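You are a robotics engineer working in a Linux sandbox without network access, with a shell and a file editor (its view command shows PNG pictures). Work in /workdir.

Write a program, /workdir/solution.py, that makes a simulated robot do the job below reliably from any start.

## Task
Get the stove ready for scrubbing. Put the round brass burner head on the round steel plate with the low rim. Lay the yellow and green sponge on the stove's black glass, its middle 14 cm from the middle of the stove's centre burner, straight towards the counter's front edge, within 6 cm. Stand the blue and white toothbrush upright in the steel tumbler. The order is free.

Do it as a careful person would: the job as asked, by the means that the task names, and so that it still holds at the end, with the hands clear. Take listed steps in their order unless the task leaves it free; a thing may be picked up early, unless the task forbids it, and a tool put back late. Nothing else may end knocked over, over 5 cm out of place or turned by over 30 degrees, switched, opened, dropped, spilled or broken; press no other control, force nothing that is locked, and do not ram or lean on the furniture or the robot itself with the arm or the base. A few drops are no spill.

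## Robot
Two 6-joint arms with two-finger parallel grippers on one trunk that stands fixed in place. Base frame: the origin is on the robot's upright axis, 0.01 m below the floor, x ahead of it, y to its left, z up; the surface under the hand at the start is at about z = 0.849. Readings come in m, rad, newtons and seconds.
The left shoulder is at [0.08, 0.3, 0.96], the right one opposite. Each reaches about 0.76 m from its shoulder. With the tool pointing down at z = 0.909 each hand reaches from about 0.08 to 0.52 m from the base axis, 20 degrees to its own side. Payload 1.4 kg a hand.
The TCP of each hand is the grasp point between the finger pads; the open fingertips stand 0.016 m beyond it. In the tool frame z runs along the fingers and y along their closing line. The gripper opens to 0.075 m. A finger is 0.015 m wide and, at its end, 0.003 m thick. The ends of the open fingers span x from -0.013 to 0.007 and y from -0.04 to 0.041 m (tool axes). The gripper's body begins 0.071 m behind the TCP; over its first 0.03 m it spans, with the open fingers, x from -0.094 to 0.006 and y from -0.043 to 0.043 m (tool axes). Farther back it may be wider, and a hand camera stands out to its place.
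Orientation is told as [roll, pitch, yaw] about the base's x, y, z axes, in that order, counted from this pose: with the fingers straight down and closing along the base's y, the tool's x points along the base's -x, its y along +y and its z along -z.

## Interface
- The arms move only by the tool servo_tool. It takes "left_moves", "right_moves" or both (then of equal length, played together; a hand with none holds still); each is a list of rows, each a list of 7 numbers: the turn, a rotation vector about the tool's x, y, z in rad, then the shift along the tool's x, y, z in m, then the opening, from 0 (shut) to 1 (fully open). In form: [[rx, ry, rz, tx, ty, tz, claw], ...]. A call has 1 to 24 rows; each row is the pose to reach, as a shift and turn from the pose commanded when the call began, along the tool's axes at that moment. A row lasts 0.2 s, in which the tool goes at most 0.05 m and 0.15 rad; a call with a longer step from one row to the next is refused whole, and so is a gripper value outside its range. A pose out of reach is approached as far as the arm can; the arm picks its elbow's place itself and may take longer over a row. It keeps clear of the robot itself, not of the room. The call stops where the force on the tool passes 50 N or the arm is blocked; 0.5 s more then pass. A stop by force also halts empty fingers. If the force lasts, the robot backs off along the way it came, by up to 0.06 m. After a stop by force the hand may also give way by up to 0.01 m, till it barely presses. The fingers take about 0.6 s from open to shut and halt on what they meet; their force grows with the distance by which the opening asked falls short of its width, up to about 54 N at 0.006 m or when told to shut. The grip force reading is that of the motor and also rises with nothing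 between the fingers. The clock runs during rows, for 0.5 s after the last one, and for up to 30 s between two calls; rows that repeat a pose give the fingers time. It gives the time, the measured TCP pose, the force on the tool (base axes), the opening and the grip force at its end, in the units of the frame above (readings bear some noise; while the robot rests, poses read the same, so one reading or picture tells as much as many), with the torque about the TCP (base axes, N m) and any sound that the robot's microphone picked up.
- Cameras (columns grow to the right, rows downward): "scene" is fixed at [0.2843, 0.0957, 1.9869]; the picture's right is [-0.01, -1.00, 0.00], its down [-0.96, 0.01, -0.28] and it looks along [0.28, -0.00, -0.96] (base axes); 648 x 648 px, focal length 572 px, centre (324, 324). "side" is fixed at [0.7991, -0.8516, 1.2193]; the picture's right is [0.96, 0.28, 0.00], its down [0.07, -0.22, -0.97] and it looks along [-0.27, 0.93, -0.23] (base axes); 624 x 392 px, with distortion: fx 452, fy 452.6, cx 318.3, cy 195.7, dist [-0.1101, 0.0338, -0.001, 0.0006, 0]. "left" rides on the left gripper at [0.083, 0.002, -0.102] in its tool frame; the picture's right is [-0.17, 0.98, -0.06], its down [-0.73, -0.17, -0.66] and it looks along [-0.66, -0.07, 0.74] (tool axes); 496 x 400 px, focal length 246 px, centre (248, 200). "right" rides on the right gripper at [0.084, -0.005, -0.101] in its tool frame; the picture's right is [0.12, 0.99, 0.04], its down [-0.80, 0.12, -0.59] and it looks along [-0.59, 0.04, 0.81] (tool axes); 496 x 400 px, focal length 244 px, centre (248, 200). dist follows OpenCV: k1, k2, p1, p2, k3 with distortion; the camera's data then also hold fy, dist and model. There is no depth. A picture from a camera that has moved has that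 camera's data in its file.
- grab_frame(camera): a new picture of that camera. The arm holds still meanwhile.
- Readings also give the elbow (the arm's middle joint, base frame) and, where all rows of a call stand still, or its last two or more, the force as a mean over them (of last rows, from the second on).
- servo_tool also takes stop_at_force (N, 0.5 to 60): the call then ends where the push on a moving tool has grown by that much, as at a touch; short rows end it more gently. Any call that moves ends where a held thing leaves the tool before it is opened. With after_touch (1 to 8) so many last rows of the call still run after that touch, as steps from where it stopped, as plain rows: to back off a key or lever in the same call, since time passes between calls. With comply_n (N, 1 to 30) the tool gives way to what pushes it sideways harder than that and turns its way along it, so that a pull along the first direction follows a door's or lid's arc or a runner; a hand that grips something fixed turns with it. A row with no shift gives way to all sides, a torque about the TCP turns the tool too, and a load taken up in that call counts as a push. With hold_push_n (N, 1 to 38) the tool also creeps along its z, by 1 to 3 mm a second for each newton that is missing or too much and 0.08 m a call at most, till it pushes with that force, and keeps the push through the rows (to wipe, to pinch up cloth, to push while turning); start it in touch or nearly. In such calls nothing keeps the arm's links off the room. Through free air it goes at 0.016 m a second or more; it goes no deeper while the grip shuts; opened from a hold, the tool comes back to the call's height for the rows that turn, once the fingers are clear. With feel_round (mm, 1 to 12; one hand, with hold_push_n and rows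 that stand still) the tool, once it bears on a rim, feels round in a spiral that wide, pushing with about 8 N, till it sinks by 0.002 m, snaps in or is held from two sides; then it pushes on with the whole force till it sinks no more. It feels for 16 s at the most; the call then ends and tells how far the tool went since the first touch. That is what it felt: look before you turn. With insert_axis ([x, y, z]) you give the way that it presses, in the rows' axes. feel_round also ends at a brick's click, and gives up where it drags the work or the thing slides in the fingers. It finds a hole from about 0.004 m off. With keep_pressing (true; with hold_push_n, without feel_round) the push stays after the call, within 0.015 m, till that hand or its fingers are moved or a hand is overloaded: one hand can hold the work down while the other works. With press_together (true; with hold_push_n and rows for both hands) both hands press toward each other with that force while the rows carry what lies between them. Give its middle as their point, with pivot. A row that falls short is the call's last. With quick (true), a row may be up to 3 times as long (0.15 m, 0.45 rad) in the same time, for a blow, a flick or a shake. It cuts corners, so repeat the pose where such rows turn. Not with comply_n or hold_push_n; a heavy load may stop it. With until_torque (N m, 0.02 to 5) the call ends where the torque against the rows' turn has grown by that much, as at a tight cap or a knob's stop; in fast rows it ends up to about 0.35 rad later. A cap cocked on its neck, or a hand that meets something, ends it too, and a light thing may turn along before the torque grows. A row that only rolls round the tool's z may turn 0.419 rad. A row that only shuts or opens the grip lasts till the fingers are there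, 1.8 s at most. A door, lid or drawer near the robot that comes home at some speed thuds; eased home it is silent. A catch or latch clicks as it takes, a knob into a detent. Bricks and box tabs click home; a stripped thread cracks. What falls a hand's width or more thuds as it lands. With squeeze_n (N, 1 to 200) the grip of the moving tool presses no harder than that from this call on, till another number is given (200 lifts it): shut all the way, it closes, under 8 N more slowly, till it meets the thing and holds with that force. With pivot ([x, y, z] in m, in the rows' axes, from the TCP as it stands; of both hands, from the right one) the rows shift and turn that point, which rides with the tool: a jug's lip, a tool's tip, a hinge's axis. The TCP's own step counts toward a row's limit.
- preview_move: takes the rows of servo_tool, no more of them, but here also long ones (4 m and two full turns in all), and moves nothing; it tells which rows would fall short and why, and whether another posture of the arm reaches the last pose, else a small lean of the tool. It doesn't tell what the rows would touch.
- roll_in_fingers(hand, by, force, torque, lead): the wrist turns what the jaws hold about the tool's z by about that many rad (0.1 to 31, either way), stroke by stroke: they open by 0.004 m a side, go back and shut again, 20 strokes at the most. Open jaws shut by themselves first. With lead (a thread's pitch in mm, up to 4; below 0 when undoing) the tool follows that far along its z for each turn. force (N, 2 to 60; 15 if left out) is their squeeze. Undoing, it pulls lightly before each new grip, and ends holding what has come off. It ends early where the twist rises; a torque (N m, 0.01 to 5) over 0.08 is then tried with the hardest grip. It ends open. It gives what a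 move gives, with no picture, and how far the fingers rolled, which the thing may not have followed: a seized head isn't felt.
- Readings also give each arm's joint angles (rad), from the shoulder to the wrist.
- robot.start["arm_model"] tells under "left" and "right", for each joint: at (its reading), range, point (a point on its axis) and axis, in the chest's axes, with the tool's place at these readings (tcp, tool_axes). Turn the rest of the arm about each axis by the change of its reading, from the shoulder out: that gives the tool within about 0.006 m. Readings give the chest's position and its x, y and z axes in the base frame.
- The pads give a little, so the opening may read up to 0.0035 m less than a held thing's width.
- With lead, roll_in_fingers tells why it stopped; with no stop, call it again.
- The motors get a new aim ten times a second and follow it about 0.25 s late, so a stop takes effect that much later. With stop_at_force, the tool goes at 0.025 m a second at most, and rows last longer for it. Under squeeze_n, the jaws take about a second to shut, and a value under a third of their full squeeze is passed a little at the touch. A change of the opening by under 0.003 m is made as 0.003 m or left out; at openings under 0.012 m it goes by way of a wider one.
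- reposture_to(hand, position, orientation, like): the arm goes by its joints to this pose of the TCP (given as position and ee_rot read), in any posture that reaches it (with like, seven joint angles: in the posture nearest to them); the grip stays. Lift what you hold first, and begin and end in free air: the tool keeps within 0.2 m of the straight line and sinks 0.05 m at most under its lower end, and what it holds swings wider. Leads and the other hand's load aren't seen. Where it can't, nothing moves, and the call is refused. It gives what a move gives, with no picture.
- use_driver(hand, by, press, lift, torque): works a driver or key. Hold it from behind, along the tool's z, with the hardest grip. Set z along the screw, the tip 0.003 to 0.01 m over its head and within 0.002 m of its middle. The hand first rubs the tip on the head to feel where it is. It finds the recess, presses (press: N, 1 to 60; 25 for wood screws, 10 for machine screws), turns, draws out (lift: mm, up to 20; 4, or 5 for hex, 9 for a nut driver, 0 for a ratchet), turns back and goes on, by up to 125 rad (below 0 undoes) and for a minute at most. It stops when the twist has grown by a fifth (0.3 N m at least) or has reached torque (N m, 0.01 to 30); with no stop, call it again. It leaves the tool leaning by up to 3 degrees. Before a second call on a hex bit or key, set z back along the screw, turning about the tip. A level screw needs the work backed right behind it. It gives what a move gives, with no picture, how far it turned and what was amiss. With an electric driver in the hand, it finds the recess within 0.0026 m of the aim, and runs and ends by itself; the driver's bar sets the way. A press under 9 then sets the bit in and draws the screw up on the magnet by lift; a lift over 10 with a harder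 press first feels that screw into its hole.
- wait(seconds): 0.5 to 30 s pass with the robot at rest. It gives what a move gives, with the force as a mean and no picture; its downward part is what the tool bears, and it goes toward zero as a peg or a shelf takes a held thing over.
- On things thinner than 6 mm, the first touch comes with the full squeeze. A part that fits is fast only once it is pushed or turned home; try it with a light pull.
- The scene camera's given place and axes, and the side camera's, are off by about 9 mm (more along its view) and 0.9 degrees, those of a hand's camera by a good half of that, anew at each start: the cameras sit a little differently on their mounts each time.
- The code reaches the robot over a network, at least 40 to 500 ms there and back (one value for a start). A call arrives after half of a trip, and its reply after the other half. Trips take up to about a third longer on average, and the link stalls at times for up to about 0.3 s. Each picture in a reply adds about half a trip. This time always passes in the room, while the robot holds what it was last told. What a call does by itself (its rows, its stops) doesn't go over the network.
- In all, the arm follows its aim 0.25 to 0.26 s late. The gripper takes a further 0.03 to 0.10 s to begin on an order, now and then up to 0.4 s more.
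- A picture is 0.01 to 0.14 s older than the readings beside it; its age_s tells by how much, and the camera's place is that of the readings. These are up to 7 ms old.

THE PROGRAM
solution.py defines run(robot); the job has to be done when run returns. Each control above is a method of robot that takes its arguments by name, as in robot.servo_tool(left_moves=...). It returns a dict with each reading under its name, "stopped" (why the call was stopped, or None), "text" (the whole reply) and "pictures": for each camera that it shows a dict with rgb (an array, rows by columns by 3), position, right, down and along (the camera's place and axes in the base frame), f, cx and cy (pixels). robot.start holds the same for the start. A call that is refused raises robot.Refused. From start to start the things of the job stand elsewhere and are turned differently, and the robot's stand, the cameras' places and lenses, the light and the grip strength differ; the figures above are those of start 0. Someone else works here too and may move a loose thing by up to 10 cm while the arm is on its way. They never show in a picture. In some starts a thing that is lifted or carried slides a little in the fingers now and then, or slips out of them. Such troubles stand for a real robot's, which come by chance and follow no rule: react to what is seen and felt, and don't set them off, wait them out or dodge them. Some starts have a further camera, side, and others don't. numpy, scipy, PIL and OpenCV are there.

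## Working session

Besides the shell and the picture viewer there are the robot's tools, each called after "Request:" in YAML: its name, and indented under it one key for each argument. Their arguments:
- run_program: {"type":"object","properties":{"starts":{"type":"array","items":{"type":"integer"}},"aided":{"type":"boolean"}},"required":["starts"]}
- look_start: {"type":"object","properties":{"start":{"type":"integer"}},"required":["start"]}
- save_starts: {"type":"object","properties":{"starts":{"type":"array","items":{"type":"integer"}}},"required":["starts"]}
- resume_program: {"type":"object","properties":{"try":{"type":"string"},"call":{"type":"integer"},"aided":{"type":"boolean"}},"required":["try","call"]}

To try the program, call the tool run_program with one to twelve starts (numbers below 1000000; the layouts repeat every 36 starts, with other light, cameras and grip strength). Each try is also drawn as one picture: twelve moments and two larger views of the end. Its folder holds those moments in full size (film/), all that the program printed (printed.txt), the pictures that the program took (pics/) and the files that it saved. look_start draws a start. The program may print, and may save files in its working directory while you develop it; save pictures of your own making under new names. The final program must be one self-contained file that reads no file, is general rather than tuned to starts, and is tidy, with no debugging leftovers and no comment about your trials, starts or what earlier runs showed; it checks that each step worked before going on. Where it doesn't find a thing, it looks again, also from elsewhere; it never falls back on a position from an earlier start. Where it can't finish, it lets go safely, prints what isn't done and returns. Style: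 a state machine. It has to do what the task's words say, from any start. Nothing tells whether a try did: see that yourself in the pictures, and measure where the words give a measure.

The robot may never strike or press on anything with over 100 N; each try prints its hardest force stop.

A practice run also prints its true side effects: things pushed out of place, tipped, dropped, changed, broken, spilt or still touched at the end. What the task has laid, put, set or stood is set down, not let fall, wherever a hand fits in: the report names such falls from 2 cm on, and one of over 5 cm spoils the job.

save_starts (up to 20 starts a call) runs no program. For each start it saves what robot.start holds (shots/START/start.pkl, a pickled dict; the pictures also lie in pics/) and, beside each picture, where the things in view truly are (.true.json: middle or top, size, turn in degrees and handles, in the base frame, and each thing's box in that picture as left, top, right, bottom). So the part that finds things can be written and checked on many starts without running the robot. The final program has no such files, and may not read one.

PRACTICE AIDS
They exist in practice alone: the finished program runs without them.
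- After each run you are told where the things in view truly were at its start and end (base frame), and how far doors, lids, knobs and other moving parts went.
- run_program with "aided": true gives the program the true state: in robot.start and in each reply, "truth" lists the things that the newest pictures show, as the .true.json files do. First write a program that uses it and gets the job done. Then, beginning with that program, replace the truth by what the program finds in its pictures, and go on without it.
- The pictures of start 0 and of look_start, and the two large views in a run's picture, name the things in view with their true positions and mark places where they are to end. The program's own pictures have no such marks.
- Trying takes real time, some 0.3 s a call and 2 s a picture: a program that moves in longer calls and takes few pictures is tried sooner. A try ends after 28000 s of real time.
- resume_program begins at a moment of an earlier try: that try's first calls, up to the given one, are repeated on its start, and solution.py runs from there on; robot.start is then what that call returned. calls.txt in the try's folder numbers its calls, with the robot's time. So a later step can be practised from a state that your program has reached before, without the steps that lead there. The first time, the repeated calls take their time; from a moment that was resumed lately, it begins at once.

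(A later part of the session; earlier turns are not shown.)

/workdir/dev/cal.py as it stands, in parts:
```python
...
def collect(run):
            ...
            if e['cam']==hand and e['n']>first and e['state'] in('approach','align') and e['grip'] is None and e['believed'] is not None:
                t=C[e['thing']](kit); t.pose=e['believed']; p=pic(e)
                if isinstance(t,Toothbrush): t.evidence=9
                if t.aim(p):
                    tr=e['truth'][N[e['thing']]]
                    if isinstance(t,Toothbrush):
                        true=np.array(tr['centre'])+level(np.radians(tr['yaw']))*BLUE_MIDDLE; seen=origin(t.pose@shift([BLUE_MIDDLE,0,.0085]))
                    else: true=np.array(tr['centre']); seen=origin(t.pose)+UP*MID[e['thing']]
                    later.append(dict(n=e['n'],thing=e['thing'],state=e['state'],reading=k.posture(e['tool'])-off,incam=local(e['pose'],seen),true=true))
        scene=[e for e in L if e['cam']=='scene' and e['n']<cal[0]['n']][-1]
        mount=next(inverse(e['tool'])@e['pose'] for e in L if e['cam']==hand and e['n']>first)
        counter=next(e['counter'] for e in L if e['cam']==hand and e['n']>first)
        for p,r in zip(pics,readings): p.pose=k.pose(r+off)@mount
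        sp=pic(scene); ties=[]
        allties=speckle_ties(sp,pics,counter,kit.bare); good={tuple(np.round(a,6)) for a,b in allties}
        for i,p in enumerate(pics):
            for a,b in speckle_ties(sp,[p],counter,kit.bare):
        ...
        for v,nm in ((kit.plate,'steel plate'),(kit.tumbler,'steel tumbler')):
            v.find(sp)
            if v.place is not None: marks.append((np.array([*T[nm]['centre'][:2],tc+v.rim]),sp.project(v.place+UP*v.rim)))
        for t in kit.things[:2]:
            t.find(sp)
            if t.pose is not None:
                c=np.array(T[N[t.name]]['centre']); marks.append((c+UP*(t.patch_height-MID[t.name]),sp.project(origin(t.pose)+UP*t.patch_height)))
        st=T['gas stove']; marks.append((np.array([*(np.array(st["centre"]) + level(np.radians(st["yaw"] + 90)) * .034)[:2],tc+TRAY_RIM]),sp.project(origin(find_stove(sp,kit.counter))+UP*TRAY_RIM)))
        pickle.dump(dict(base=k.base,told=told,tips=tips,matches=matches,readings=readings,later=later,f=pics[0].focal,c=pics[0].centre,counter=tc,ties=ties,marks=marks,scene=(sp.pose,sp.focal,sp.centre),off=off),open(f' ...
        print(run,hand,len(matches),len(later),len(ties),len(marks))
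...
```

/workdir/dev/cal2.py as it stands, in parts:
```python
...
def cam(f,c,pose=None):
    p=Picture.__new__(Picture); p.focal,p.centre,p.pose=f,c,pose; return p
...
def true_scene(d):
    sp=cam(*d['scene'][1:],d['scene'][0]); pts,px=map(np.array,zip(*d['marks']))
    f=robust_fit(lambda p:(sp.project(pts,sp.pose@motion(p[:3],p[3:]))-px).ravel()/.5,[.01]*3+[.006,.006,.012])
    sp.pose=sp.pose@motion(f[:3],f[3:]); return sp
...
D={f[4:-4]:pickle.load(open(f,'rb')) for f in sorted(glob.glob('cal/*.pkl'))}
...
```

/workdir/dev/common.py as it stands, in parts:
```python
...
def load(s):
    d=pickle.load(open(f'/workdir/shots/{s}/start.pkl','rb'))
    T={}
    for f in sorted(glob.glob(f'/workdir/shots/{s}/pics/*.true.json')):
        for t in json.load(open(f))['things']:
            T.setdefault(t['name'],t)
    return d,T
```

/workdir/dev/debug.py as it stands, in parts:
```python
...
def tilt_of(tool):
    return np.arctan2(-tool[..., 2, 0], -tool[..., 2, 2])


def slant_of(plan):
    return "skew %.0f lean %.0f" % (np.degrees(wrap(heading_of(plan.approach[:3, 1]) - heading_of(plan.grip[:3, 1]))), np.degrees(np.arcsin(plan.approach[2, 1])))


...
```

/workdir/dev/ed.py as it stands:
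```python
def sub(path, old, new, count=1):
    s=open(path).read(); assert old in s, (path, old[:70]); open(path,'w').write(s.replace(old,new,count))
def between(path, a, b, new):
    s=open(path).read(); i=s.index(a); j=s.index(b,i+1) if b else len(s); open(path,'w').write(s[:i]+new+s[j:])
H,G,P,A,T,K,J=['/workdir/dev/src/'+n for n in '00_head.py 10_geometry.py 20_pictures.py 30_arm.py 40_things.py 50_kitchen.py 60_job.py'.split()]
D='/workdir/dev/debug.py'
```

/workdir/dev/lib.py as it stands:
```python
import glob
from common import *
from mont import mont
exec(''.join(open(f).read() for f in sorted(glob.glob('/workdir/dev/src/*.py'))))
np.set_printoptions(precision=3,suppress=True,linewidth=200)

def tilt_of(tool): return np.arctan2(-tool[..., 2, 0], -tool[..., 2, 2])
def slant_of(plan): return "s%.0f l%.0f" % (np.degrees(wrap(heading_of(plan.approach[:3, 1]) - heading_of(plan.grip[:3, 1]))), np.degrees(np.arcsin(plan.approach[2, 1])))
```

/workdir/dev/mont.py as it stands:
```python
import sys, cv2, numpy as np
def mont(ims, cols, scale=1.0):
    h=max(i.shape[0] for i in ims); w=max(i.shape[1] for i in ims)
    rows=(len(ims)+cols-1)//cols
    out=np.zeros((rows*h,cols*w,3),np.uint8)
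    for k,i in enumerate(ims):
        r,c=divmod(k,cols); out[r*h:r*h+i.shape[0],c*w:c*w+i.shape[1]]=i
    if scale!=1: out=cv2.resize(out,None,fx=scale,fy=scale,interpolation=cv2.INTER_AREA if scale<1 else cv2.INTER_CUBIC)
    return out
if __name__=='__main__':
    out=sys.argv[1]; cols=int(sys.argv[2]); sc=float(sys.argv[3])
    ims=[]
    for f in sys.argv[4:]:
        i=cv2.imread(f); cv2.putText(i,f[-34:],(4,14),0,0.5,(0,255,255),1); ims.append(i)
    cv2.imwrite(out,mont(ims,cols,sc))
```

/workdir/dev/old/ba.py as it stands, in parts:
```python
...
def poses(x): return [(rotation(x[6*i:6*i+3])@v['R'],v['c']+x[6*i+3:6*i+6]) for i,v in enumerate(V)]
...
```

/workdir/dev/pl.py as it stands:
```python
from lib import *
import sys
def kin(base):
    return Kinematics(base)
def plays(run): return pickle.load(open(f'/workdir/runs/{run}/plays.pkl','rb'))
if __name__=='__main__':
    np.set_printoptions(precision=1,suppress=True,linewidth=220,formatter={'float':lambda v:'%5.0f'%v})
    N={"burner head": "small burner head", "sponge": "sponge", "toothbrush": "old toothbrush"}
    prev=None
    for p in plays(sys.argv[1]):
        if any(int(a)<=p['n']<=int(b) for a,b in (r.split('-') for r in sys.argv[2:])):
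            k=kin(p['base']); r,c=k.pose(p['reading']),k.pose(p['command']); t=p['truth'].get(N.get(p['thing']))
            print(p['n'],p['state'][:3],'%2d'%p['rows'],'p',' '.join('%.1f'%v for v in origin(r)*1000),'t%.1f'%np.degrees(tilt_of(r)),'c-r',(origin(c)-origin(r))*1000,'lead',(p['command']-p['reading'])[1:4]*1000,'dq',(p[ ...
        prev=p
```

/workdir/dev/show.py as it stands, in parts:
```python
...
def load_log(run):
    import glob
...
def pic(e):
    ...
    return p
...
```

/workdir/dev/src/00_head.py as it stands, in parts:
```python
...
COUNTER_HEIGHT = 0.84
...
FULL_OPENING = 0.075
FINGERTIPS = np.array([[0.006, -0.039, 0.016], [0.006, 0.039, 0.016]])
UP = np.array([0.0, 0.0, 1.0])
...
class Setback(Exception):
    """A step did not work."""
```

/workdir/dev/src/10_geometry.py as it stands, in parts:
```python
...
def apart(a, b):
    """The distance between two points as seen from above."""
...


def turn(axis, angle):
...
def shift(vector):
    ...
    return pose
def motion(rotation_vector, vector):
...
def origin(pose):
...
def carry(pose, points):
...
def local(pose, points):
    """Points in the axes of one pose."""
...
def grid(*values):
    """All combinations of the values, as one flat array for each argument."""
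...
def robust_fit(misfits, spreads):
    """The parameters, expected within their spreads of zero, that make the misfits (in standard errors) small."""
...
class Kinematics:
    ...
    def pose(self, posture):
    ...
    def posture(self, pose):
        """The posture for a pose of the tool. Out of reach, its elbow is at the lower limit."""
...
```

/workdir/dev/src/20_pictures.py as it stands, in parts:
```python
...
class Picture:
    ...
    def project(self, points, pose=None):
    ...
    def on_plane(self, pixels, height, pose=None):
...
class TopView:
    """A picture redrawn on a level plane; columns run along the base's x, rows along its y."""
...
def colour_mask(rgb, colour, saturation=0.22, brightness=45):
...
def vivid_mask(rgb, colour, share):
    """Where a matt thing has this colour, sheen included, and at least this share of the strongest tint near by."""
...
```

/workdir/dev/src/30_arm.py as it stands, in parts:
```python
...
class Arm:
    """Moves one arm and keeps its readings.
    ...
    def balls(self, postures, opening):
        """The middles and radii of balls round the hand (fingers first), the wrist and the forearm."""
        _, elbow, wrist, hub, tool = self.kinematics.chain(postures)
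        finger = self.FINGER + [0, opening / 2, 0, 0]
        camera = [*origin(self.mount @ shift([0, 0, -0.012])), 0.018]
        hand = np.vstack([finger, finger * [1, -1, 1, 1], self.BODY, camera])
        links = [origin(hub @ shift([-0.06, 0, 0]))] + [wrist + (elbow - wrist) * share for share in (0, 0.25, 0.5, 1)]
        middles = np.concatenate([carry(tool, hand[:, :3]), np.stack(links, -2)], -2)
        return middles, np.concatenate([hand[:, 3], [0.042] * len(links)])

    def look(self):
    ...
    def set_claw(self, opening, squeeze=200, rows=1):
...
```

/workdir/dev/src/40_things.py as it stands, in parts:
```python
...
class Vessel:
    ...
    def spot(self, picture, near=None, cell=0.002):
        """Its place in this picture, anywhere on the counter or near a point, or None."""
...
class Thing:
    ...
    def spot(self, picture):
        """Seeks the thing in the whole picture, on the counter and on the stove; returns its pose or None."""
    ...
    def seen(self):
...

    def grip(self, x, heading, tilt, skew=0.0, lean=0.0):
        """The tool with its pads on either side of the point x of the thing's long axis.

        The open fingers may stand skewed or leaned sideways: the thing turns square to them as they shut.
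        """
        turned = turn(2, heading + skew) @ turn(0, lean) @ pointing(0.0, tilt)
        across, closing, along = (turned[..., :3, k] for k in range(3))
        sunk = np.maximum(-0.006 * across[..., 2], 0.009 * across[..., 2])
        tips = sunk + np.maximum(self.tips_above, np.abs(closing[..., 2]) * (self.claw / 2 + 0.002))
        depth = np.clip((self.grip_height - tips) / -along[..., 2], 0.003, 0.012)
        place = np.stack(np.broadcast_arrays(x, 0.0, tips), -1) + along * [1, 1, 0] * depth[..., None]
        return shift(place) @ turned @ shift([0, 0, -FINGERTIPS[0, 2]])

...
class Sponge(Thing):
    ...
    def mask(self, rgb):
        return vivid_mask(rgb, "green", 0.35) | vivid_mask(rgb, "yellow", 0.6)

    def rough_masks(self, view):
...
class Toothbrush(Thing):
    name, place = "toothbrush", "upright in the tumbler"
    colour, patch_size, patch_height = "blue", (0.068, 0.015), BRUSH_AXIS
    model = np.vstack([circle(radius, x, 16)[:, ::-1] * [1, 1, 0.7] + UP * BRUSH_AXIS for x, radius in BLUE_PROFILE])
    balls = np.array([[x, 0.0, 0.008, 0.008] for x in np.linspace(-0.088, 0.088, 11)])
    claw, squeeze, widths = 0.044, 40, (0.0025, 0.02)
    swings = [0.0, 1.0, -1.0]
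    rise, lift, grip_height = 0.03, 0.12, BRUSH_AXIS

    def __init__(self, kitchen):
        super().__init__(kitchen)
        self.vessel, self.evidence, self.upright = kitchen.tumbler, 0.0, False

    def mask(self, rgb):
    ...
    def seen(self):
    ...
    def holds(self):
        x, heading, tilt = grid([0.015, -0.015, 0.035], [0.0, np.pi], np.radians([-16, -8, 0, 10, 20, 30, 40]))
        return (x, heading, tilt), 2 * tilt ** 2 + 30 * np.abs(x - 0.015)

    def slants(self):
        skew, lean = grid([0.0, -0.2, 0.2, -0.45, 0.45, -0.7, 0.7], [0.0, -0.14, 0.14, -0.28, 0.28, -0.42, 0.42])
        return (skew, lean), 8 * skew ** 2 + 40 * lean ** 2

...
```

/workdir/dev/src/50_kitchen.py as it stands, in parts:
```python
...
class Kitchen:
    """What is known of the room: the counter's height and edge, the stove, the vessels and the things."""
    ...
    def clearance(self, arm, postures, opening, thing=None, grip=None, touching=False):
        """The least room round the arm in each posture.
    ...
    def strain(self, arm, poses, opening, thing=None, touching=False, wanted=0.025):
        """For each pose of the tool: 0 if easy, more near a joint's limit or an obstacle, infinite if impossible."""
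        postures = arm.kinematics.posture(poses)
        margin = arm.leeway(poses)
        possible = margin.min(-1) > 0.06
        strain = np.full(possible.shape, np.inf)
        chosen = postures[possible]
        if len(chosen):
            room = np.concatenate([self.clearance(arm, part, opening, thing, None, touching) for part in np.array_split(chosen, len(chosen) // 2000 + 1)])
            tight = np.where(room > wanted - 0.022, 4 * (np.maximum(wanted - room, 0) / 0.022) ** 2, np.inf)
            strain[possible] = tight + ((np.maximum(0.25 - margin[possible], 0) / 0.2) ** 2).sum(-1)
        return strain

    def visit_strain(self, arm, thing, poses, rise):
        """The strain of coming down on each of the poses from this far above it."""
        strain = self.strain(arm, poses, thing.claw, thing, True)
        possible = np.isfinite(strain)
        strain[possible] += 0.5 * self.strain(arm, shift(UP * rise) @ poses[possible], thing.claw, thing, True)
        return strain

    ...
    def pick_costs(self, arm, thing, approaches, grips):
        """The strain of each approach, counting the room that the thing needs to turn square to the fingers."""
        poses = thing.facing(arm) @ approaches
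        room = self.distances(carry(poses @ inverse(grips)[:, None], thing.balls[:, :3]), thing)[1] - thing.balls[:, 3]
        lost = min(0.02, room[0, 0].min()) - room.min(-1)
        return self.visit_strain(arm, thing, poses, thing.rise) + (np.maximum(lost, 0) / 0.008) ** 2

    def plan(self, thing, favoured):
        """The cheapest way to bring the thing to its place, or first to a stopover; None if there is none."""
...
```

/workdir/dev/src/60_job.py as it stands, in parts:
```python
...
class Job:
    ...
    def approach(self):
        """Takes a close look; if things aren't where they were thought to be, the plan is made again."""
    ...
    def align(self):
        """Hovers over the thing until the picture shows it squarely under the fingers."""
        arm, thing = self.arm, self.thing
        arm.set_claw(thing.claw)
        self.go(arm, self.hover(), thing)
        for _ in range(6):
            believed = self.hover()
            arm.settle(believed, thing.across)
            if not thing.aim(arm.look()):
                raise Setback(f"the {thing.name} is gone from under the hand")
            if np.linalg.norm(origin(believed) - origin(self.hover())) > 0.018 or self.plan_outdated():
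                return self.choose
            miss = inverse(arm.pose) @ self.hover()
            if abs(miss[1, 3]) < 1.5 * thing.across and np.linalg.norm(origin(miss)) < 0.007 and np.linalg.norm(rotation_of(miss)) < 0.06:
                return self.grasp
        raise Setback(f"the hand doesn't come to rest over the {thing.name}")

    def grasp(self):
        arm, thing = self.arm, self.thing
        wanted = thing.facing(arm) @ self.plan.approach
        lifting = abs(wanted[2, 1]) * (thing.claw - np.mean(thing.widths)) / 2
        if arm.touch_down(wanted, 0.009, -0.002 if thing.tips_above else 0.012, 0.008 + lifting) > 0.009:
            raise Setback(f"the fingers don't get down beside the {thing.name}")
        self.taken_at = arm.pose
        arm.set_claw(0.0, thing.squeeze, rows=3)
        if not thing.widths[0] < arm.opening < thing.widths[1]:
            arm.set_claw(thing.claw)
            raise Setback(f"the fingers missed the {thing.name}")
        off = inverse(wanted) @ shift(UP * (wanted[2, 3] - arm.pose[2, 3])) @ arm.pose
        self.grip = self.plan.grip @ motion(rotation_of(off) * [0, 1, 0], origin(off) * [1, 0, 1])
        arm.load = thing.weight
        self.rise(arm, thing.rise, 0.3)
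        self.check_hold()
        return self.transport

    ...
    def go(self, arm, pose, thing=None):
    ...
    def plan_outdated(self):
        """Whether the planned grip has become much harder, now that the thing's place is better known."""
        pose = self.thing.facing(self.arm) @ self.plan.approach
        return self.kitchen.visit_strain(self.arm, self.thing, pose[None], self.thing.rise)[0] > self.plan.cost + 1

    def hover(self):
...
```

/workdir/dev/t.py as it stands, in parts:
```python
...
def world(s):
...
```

View /workdir/dev/m1.png

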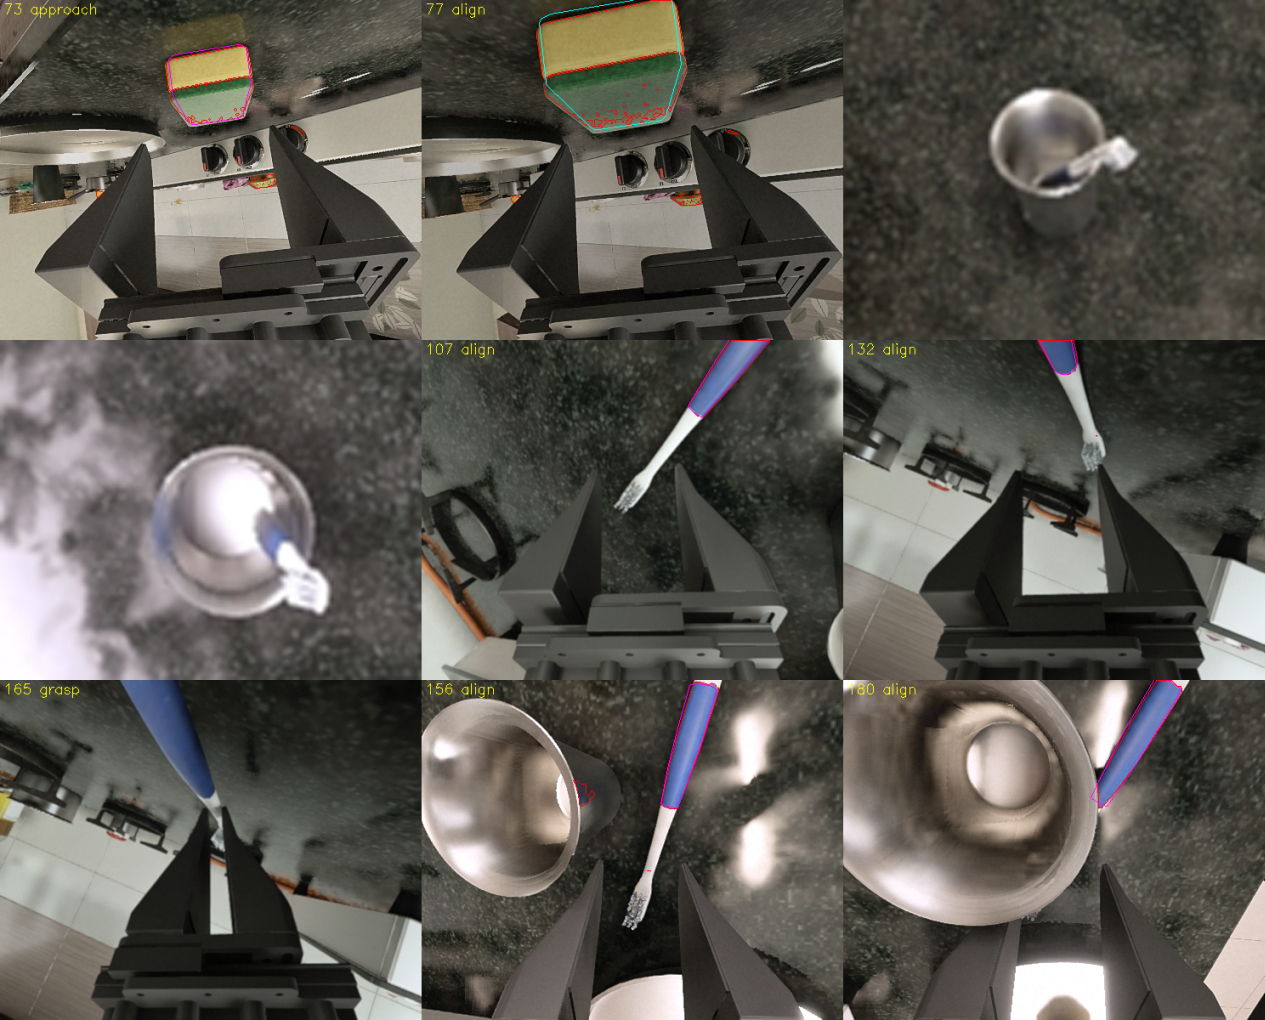

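```bash
cd /workdir/dev; python3 - <<'E'
from ed import *
sub(A,'''        finger = self.FINGER + [0, opening / 2, 0, 0]
        camera = [*origin(self.mount @ shift([0, 0, -0.012])), 0.018]
        hand = np.vstack([finger, finger * [1, -1, 1, 1], self.BODY, camera])
        links = [origin(hub @ shift([-0.06, 0, 0]))] + [wrist + (elbow - wrist) * share for share in (0, 0.25, 0.5, 1)]
        middles = np.concatenate([carry(tool, hand[:, :3]), np.stack(links, -2)], -2)
        return middles, np.concatenate([hand[:, 3], [0.042] * len(links)])
''','''        finger = self.FINGER[:, :3] + np.multiply.outer(opening, [[0, 0.5, 0]])
        body = np.vstack([self.BODY, [*origin(self.mount @ shift([0, 0, -0.012])), 0.018]])
        links = [origin(hub @ shift([-0.06, 0, 0]))] + [wrist + (elbow - wrist) * share for share in (0, 0.25, 0.5, 1)]
        middles = [carry(tool, part) for part in (finger, finger * [1, -1, 1], body[:, :3])] + [np.stack(links, -2)]
        return np.concatenate(middles, -2), np.r_[self.FINGER[:, 3], self.FINGER[:, 3], body[:, 3], [0.042] * len(links)]
''')
sub(K,'''        chosen = postures[possible]
        if len(chosen):
            room = np.concatenate([self.clearance(arm, part, opening, thing, None, touching) for part in np.array_split(chosen, len(chosen) // 2000 + 1)])
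''','''        if possible.any():
            chosen = postures[possible], np.broadcast_to(opening, possible.shape)[possible]
            parts = zip(*(np.array_split(each, len(each) // 2000 + 1) for each in chosen))
            room = np.concatenate([self.clearance(arm, *part, thing, None, touching) for part in parts])
''')
sub(K,'''    def visit_strain(self, arm, thing, poses, rise):
        """The strain of coming down on each of the poses from this far above it."""
        strain = self.strain(arm, poses, thing.claw, thing, True)
        possible = np.isfinite(strain)
        strain[possible] += 0.5 * self.strain(arm, shift(UP * rise) @ poses[possible], thing.claw, thing, True)
''','''    def visit_strain(self, arm, thing, poses, rise, opening=None):
        """The strain of coming down on each of the poses from this far above it."""
        opening = np.broadcast_to(thing.claw if opening is None else opening, poses.shape[:-2])
        strain = self.strain(arm, poses, opening, thing, True)
        possible = np.isfinite(strain)
        strain[possible] += 0.5 * self.strain(arm, shift(UP * rise) @ poses[possible], opening[possible], thing, True)
''')
sub(K,"self.visit_strain(arm, thing, poses, thing.rise) + (np.max","self.visit_strain(arm, thing, poses, thing.rise, thing.opening(approaches)) + (np.max")
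sub(J,"pose[None], self.thing.rise)[0] > self.plan.cost + 1","pose[None], self.thing.rise, self.thing.opening(self.plan.approach))[0] > self.plan.cost + 1")
sub(J,'''        arm.set_claw(thing.claw)
        self.go(arm, self.hover(), thing)''','''        arm.set_claw(thing.opening(self.plan.approach))
        self.go(arm, self.hover(), thing)''')
sub(J,'''        lifting = abs(wanted[2, 1]) * (thing.claw - np.mean(thing.widths)) / 2
''','''        opening = arm.claw
        lifting = abs(wanted[2, 1]) * (opening - np.mean(thing.widths)) / 2
''')
sub(J,'''            arm.set_claw(thing.claw)
            raise Setback(f"the fingers missed''','''            arm.set_claw(min(opening, arm.opening + 0.02))
            raise Setback(f"the fingers missed''')
sub(T,"np.abs(closing[..., 2]) * (self.claw / 2 + 0.002))","np.abs(closing[..., 2]) * (self.opening(turned) / 2 + 0.002))")
sub(T,'''    def grip(self, x, heading''','''    def opening(self, approach):
        """How wide the fingers must stand to straddle the thing."""
        along, across = np.abs(approach[..., 0, 1]), np.abs(approach[..., 1, 1])
        return np.minimum((self.claw + 0.015 * along) / across, FULL_OPENING)

    def grip(self, x, heading''')
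sub(T,"claw, squeeze, widths = 0.044, 40,","claw, squeeze, widths = 0.03, 40,")
sub(T,'''        x, heading, tilt = grid([0.015, -0.015, 0.035], [0.0, np.pi], np.radians([-16, -8, 0, 10, 20, 30, 40]))
        return (x, heading, tilt), 2 * tilt ** 2 + 30 * np.abs(x - 0.015)
''','''        x, heading, tilt = grid([0.015, -0.015, 0.035, -0.055], [0.0, np.pi], np.radians([-16, -8, 0, 10, 20, 30, 38, 45]))
        return (x, heading, tilt), 2 * tilt ** 2 + 30 * np.abs(x - 0.015)
''')
sub(T,'''grid([0.0, -0.2, 0.2, -0.45, 0.45, -0.7, 0.7], [0.0, -0.14, 0.14, -0.28, 0.28, -0.42, 0.42])
        return (skew, lean), 8 * skew ** 2 + 40 * lean ** 2''','''grid([0.0, -0.2, 0.2, -0.45, 0.45, -0.7, 0.7, -0.95, 0.95], [0.0, -0.08, 0.08, -0.16, 0.16, -0.28, 0.28])
        return (skew, lean), 6 * skew ** 2 + 160 * lean ** 2''')
sub(T,'''        return vivid_mask(rgb, "green", 0.35) | vivid_mask(rgb, "yellow", 0.6)
''','''        layers = vivid_mask(rgb, "green", 0.35) | vivid_mask(rgb, "yellow", 0.6)
        return cv2.morphologyEx(layers.astype(np.uint8), cv2.MORPH_CLOSE, np.ones((7, 7))) > 0
''')
E
cat > b.py <<'E'
from t import *
for s in map(int,sys.argv[1:]):
    j,k=world(s); t=k.brush; t0=time.time(); p=k.plan(t,None)
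    print(s,p and (round(p.cost,1),p.arm.hand,'tilt %.0f x %.3f'%(np.degrees(tilt_of(p.grip)),p.grip[0,3]),slant_of(p),np.degrees(p.arm.kinematics.posture(t.pose@p.approach)).round(),p.stopover is not None),'%.1fs'%(time.time()-t0))
E
python3 b.py 2 10 8 18 34 15 22 13
```

```text
2 (np.float64(13.9), 'left', 'tilt 45 x -0.064', 's-40 l-5', array([ 26.,  64.,  42.,  38., -31., -43.]), True) 0.3s
10 (np.float64(11.1), 'left', 'tilt 45 x 0.024', 's-40 l0', array([ 23.,  61.,  48.,  35., -29., -34.]), True) 0.3s
8 (np.float64(3.8), 'right', 'tilt -0 x 0.015', 's-26 l0', array([  4.,  51.,  62.,  68.,  -0., -94.]), False) 0.4s
18 (np.float64(5.4), 'right', 'tilt 20 x 0.019', 's0 l0', array([-25.,  47.,  64.,  50.,  -9., -25.]), True) 0.3s
34 (np.float64(4.8), 'right', 'tilt 30 x 0.021', 's0 l0', array([-57.,  48.,  67.,  35.,   8.,  14.]), True) 0.3s
15 (np.float64(6.4), 'right', 'tilt 10 x 0.037', 's0 l5', array([-45.,  32.,  93.,  46.,   6.,  60.]), False) 0.4s
22 (np.float64(11.3), 'right', 'tilt 10 x 0.013', 's0 l9', array([-14.,  57.,  48.,  70., -13., -26.]), False) 0.3s
13 (np.float64(3.1), 'right', 'tilt 38 x 0.043', 's0 l0', array([ -1.,   2., 140.,  -1.,   0.,   0.]), False) 0.3s
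```

```bash
cd /workdir/dev; cat > up.py <<'E'
from show import *
ims=[]
for run in sys.argv[1:]:
  o=[]; seen=set()
  for e in load_log(run):
    T=e['truth']; 
    if e['tumbler'] is None or e['grip'] is not None or e['state'] not in('survey','search'): continue
    ins=T['old toothbrush']['centre'][2]-T['steel tumbler']['centre'][2]>.02
    key=(ins,e['cam'],e['n'] if e['cam']!='scene' else 0)
    if key in seen or len(seen)>5: continue
    seen.add(key); p=pic(e); k=Kitchen([]); k.stove,k.edge,k.counter=e['stove'],e['edge'],e['counter']; k.tumbler.least_score=.3
    c=k.tumbler.spot(p,np.array([*T['steel tumbler']['centre'][:2],k.counter]))
    if c is None: o.append('%s%d:none'%(e['cam'][0],e['n'])); continue
    v=TopView(p,k.counter+.092,c,.037,.001); m=(apart(v.points,c)<.034)&v.valid
    o.append('%s%d%s:%s'%(e['cam'][0],e['n'],'IN' if ins else 'out',[int((colour_mask(v.rgb,'blue',s,b)&m).sum()) for s,b in((.22,45),(.15,25),(.3,20))]))
    if ins: ims.append(TopView(p,k.counter+.092,c,.08,.001).rgb[...,::-1].astype(np.uint8))
  print(run,*o)
cv2.imwrite('m1.png',mont(ims,8,1))
E
python3 up.py 011_start1 011_start2 011_start3 011_start5 011_start6 011_start7 010_start1 010_start4 009_start4 007_start8; python3 show.py 011_start1 list | tr -d "' " | tail -c 700
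```

```text
011_start1 s28out:[0, 0, 0] s221IN:[29, 84, 25] r224IN:[0, 0, 0] l228IN:[0, 0, 0] l230:none l232IN:[0, 0, 0]
011_start2 s28out:[0, 0, 0] s275IN:[704, 1074, 592]
011_start3 s28out:[0, 0, 0] s139IN:[136, 269, 56] l165IN:[20, 31, 10] l167IN:[0, 0, 0] l169IN:[88, 102, 76]
011_start5 s28out:[0, 0, 0] s216IN:[199, 253, 144]
011_start6 s28out:[0, 0, 0] s196IN:[129, 151, 103]
011_start7 s28out:[0, 0, 0] s137IN:[418, 643, 279]
010_start1 s29out:[0, 0, 0] s467IN:[235, 292, 177]
010_start4 s28out:[0, 0, 0] s458IN:[33, 159, 0] r461IN:[912, 1009, 795]
009_start4 s28out:[0, 0, 0] s176IN:[45, 172, 8]
007_start8 s28out:[0, 0, 0] s205IN:[81, 134, 41]
262,searc,l),(264,searc,l),(266,searc,l),(268,searc,l),(270,searc,l),(272,searc,l),(275,surve,s),(276,searc,s),(278,searc,l),(280,searc,l),(282,searc,l),(284,searc,l),(286,searc,l),(288,searc,l),(290,searc,l),(293,surve,s),(294,searc,s),(296,searc,l),(298,searc,l),(300,searc,l),(302,searc,l),(304,searc,l),(306,searc,l),(308,searc,l),(311,surve,s),(312,searc,s),(314,searc,l),(316,searc,l),(318,searc,l),(320,searc,l),(322,searc,l),(324,searc,l),(327,surve,s),(328,searc,s),(330,searc,l),(332,searc,l),(334,searc,l),(336,searc,l),(338,searc,l),(340,searc,l),(343,surve,s),(344,searc,s),(346,searc,l),(348,searc,l),(350,searc,l),(352,searc,l),(354,searc,l),(356,searc,l),(358,searc,l),(361,surve,s)]
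```

View /workdir/dev/m1.png

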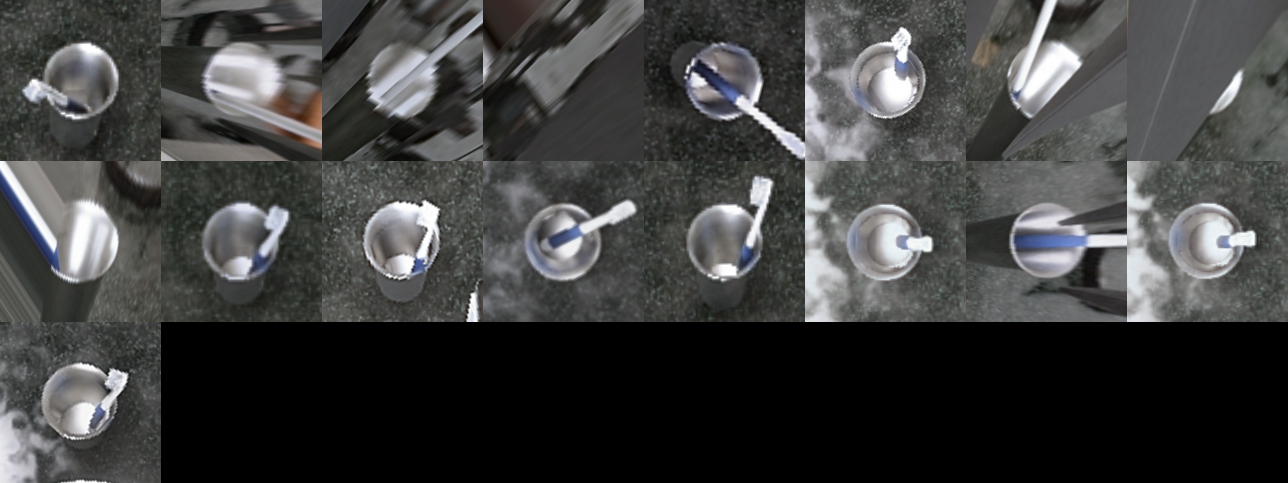

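```bash
cd /workdir/dev; for a in "011_start1 214-220" "011_start2 268-274" "011_start7 130-136" "011_start6 190-195"; do python3 pl.py $a | sed 's/  */ /g; s/lead.*F/F/'; echo; done
```

```text
214 set 1 p 747.6 -203.3 990.7 t85.0 c-r [ 1 -2 -8] F [ -0 1 2] o8 [ 752 -205 950] 86
215 set 1 p 748.3 -203.2 988.7 t85.3 c-r [ 0 -2 -10] F [ -0 1 1] o8 [ 753 -205 948] 86
216 set 1 p 748.2 -203.1 988.5 t85.8 c-r [ 0 -2 -14] F [ -1 1 3] o8 [ 753 -204 948] 87
218 set 3 p 748.5 -203.1 987.8 t86.0 c-r [ 0 -2 -13] F [ 0 0 2] o44 [ 753 -193 947] 86
219 set 9 p 649.4 -217.7 1013.5 t85.8 c-r [ -1 -1 7] F [ 6 2 -1] o44 [ 715 -185 935] 118
220 sur 16 p 317.5 -384.8 1062.5 t18.2 c-r [ 1 -1 1] F [ -4 2 -4] o44 [ 715 -185 935] 118

268 set 1 p 459.6 618.6 989.1 t80.7 c-r [ -0 -1 -6] F [ 0 -0 2] o8 [ 471 617 933] 84
269 set 1 p 459.8 618.7 988.8 t81.4 c-r [ -1 -1 -9] F [ -1 -1 4] o8 [ 471 617 933] 85
270 set 1 p 460.8 619.7 988.7 t82.1 c-r [ -2 -2 -13] F [ -1 0 3] o8 [ 473 618 933] 86
272 set 3 p 461.2 619.2 988.7 t82.1 c-r [ -2 -1 -13] F [ -1 0 3] o44 [ 483 628 924] 62
273 set 9 p 385.5 558.0 1028.2 t81.9 c-r [ -2 -2 -2] F [ 2 2 1] o44 [ 483 628 924] 62
274 sur 17 p 334.5 239.4 1066.1 t21.0 c-r [ 1 -1 1] F [ -4 2 -6] o44 [ 483 628 924] 62

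130 set 1 p 468.4 56.4 967.8 t65.2 c-r [ 1 0 -3] F [ 0 -0 2] o8 [ 468 54 930] 83
131 set 1 p 469.1 56.1 967.5 t65.7 c-r [ 0 1 -6] F [ -0 -0 2] o8 [ 469 54 930] 83
132 set 1 p 470.9 54.9 967.2 t66.6 c-r [ -2 2 -10] F [ -0 -1 3] o8 [ 471 52 930] 84
134 set 3 p 471.1 55.2 967.3 t66.6 c-r [ -2 1 -10] F [ -1 1 2] o44 [ 480 47 921] 61
135 set 9 p 392.3 103.4 1025.5 t66.6 c-r [ -2 1 -2] F [ 3 -2 0] o44 [ 480 47 921] 61
136 sur 23 p 104.0 562.3 1059.9 t16.3 c-r [ -1 1 1] F [ 1 -1 -2] o44 [ 480 47 921] 61

190 set 1 p 589.0 4.1 1005.0 t87.0 c-r [ 1 -2 -12] F [ 1 2 3] o8 [ 601 7 948] 84
192 set 3 p 589.0 4.1 1005.2 t87.0 c-r [ 1 -2 -12] F [ 0 0 2] o44 [ 601 6 948] 84
193 set 9 p 502.7 -44.8 1033.9 t86.5 c-r [ -1 -2 3] F [ 3 1 -0] o44 [ 601 6 948] 84
195 sur 26 p 113.1 -579.7 1061.2 t20.3 c-r [ -1 -1 2] F [ 0 4 -4] o44 [ 601 6 948] 84
```

```bash
cd /workdir/dev; python3 - <<'E'
from ed import *
sub('cal.py',"reading=k.posture(e['tool'])-off","reading=kin(ps[-1].get('true_base',k.base)).posture(e['tool'])-off")
sub('cal.py',"off=off)","off=off,home=Arm(type('R',(),dict(start=load(int(run.split('start')[1])%36)[0])),hand).home)")
E
python3 cal.py 011_start1 011_start2 011_start3 010_start4 >o0.txt 2>&1 & python3 cal.py 011_start5 011_start6 011_start7 010_start1 > o1.txt 2>&1; wait; cat o0.txt o1.txt | tr '\n' ';'; rm cal/009_start1_left.pkl cal/007_start3_left.pkl cal/009_start2_left.pkl cal/010_start4* cal/010_start1*
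cat > cal4.py <<'E'
from cal2 import *
HOME=np.array([0,.463,1.628,1.045,0,0])
def fit(d,spread=[.01]*3+[.04]*3,mean=np.zeros(6),msig=4,mr=.007,mt=.004,tsig=.5,home=None,tips=FINGERTIPS,sel=None):
    k=kin(d['base']); pc=cam(d['f'],d['c']); R=d['readings']; sp=true_scene(d); home=d.get('home',HOME) if home is None else home
    later=[l for l in d['later'] if np.linalg.norm(carry(k.pose(l['reading']+d['off'])@d['told'],l['incam'][None])[0]-l['true'])<.05 and l['reading'][2]>.55]
    LR=np.array([l['reading'] for l in later]).reshape(-1,6); LI=np.array([l['incam'] for l in later]).reshape(-1,3); LT=np.array([l['true'] for l in later]).reshape(-1,3)
    ti=np.array([t[0] for t in d['ties']]); ta=np.array([t[1] for t in d['ties']]); tp=sp.on_plane(np.array([t[2] for t in d['ties']]),d['counter'])
    tools=lambda q,p: shift(origin(k.pose(home))-origin(k.pose(home+p[:6]+mean)))@k.pose(q+p[:6]+mean)
    def mis(p):
        mount=d['told']@motion(p[6:9],p[9:12]); cams=tools(R,p)@mount
        rows=[(pc.project(pc.on_plane(a,COUNTER_HEIGHT+p[12],cams[i]),cams[j])-b)/msig for i,j,a,b in d['matches'] if sel is None or (i in sel and j in sel)]
        rows.append((pc.project(tips,mount)-d['tips'])/tsig)
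        return np.concatenate([r.ravel() for r in rows])
    p=robust_fit(mis,list(spread)+[mr]*3+list(np.broadcast_to(mt,3))+[.02]); mount=d['told']@motion(p[6:9],p[9:12]); cams=tools(R,p)@mount
    e=np.concatenate([pc.on_plane(ta[ti==i],COUNTER_HEIGHT+p[12],cams[i])-tp[ti==i] for i in range(len(R))]).mean(0)
    l=carry(tools(LR,p)@mount,LI[:,None])[:,0]-LT
    l=np.array([local(turn(2,q[0]),x) for q,x in zip(LR,l)]).reshape(-1,3); e=local(turn(2,R[0,0]),e)
    by=[l[[x['thing']==t for x in later]] for t in ('burner head','sponge','toothbrush')]
    return p,e*1e3,np.array([np.median(b,0)*1e3 if len(b) else np.full(3,np.nan) for b in by]),np.sqrt((mis(p)[:-4]**2).mean())*msig
def summary(label,show=False,**kw):
    rs=[fit(d,**kw) for d in D.values()]
    if show:
        for n,r in zip(D,rs): print('%-18s'%n,np.degrees(r[0][1:6]),'mt',r[0][9:12]*1e3,'px%.2f'%r[3],'tie',r[1],*r[2])
    A=np.array([np.vstack([r[1],r[2]]) for r in rs]); print('%-12s'%label,'mean',*np.nanmean(A,0),'sd',*np.nanstd(A,0),'mt',np.mean([r[0][9:12] for r in rs],0)*1e3,flush=True)
if __name__=='__main__':
    summary('now',True); print(fit(D['011_start7_left'],home=HOME)[1:3])
    summary('tight',spread=[.004]*3+[.04]*3,mean=np.radians([0,.2,0,0,0,0]))
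    summary('tips.040',tips=FINGERTIPS*[1,40/39,1])
    summary('tips x',tips=FINGERTIPS+[-.003,0,0])
    summary('mt',mt=[.003,.003,.008])
    summary('msig2',msig=2)
    summary('tsig.2',tsig=.2)
E
python3 cal4.py | sed 's/  */ /g; s/\[ /[/g'
```

```text
011_start1 left 21 16 23 5;011_start1 right 20 4 42 5;011_start2 left 21 19 105 5;011_start3 left 21 8 119 5;011_start3 right 21 0 203 4;010_start4 left 21 2 93 5;010_start4 right 21 2 75 4;011_start5 left 21 6 75 5;011_start5 right 21 11 217 5;011_start6 left 21 9 49 5;011_start6 right 21 2 214 5;011_start7 left 21 7 99 5;010_start1 left 21 2 22 5;010_start1 right 21 2 46 5;007_start0_left [-0.3 0.1 0.2 0.2 1.2] mt [-0.7 4.5 -3.5] px0.79 tie [0.1 0.2 -2.3] [5.2 -1.1 2.6] [-5.6 -2.3 1.9] [nan nan nan]
007_start0_right [-0.4 0.2 2.9 2.7 -1.9] mt [-1.2 -0.1 -9.0] px0.76 tie [-5.2 -2.3 -3.7] [nan nan nan] [nan nan nan] [2.5 0.7 -2.1]
007_start8_left [-0.3 0.3 0.3 0.3 -3.0] mt [0.2 -3.6 -6.8] px0.80 tie [1.1 -1.8 -4.9] [3.5 1.7 0.3] [-6.8 6.8 0.8] [nan nan nan]
007_start8_right [0.0 0.0 1.4 2.7 0.5] mt [1.0 -0.3 -7.5] px0.83 tie [-7.5 -3.4 -4.6] [nan nan nan] [nan nan nan] [-0.0 -2.8 -2.9]
009_start4_left [0.3 0.1 -3.9 0.7 5.4] mt [2.5 -1.2 -0.7] px0.67 tie [1.1 -1.2 -2.7] [0.5 -3.3 4.1] [-5.5 -5.7 3.0] [nan nan nan]
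009_start4_right [0.4 0.1 -0.8 -0.2 -1.9] mt [2.8 6.6 -13.9] px0.79 tie [-4.8 -3.0 -5.1] [nan nan nan] [nan nan nan] [0.4 -3.1 -2.7]
011_start1_left [0.4 0.7 3.7 -1.0 -2.7] mt [2.6 3.3 3.2] px0.93 tie [-3.6 -0.2 -5.4] [15.4 0.5 -7.1] [-2.6 1.8 -4.3] [nan nan nan]
011_start1_right [0.4 0.1 0.6 -1.5 -1.6] mt [2.0 -0.7 -5.3] px0.91 tie [3.1 1.3 -6.6] [nan nan nan] [nan nan nan] [-0.6 3.6 -1.5]
011_start2_left [0.5 0.4 2.8 -1.9 -0.5] mt [5.2 0.6 -4.1] px0.76 tie [-3.2 6.5 3.1] [-5.9 8.4 8.5] [-2.5 10.8 5.9] [0.7 7.1 3.5]
011_start3_left [-0.1 0.3 0.1 1.1 -0.7] mt [0.8 2.3 9.2] px0.88 tie [-0.7 -2.7 -2.6] [3.5 2.2 -1.2] [-5.7 1.6 -1.1] [-3.1 -1.9 2.0]
011_start3_right [-0.4 -0.3 0.4 3.1 -0.8] mt [2.6 -0.4 2.0] px0.87 tie [-3.7 -1.4 -1.7] [nan nan nan] [nan nan nan] [nan nan nan]
011_start5_left [-0.1 0.2 1.4 3.2 -0.3] mt [3.8 5.3 -1.1] px1.00 tie [-0.9 -1.7 -3.3] [3.9 -4.1 -2.6] [-1.9 2.5 -1.5] [nan nan nan]
011_start5_right [-0.3 0.1 0.5 0.2 -2.6] mt [-1.7 -6.6 5.0] px0.96 tie [2.2 -1.0 -3.7] [nan nan nan] [nan nan nan] [2.6 -0.5 -1.1]
011_start6_left [0.3 0.2 -3.7 -0.9 2.4] mt [-1.0 1.2 3.9] px0.86 tie [0.1 0.1 -5.9] [1.3 3.2 2.5] [-3.6 -3.4 3.0] [nan nan nan]
011_start6_right [-0.5 0.4 3.3 1.3 -1.4] mt [2.1 3.6 -9.0] px1.07 tie [-1.5 -2.0 -4.6] [nan nan nan] [nan nan nan] [1.8 -3.9 -1.4]
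011_start7_left [-0.1 0.1 -0.8 0.4 0.7] mt [-0.3 -7.0 4.0] px0.71 tie [-1.1 -2.1 -0.8] [-0.1 -1.6 0.4] [-7.0 -2.4 3.5] [1.9 -2.8 1.6]
now mean [-1.5 -0.9 -3.4] [3.0 0.7 0.8] [-4.6 1.1 1.2] [0.7 -0.4 -0.5] sd [2.8 2.3 2.3] [5.4 3.6 4.1] [1.8 4.9 2.9] [1.7 3.4 2.2] mt [1.3 0.5 -2.1]
(array([1.1, 0.3, -0.8]), array([[0.9, 1.5, 0.4],
 [-5.8, 0.7, 3.5],
 [0.1, -0.1, 1.6]]))
tight mean [-1.8 -0.8 -3.5] [2.9 0.7 0.5] [-4.4 1.2 1.3] [0.6 -0.4 -0.5] sd [2.9 2.4 2.2] [5.3 3.8 4.2] [2.1 5.1 2.8] [1.7 3.6 2.3] mt [1.3 0.5 -2.1]
tips.040 mean [-1.1 -1.3 -3.3] [2.8 0.1 0.8] [-4.6 0.6 1.3] [0.5 -0.4 -0.0] sd [2.8 2.1 2.4] [5.2 3.6 4.0] [1.8 5.3 2.9] [1.9 3.2 2.0] mt [0.7 0.5 -2.5]
tips x mean [-1.6 -0.9 -2.8] [2.7 0.6 1.2] [-4.5 1.1 2.0] [0.4 0.3 -0.3] sd [2.5 2.2 3.9] [5.7 3.3 4.6] [2.0 5.0 4.3] [1.6 3.1 2.9] mt [1.4 1.0 -2.4]
mt mean [-1.5 -1.0 -3.5] [3.1 0.6 0.7] [-4.5 1.0 1.1] [0.6 -0.4 -0.4] sd [2.8 2.3 2.3] [5.4 3.6 4.2] [1.9 4.9 3.1] [1.8 3.4 2.0] mt [1.2 0.4 -2.2]
msig2 mean [-0.6 -0.7 -5.6] [2.9 1.1 0.9] [-4.3 1.4 0.4] [0.5 -0.1 -1.1] sd [2.5 2.7 3.2] [5.4 3.7 3.8] [2.1 5.3 3.2] [1.2 3.3 2.6] mt [1.3 -0.9 -2.0]
tsig.2 mean [-1.9 -1.0 -3.3] [3.3 0.5 0.8] [-4.4 0.9 1.2] [0.6 -0.4 -0.8] sd [2.8 2.2 2.3] [5.4 3.4 4.2] [1.8 4.9 2.9] [1.8 3.4 2.3] mt [1.2 0.6 -1.7]
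```

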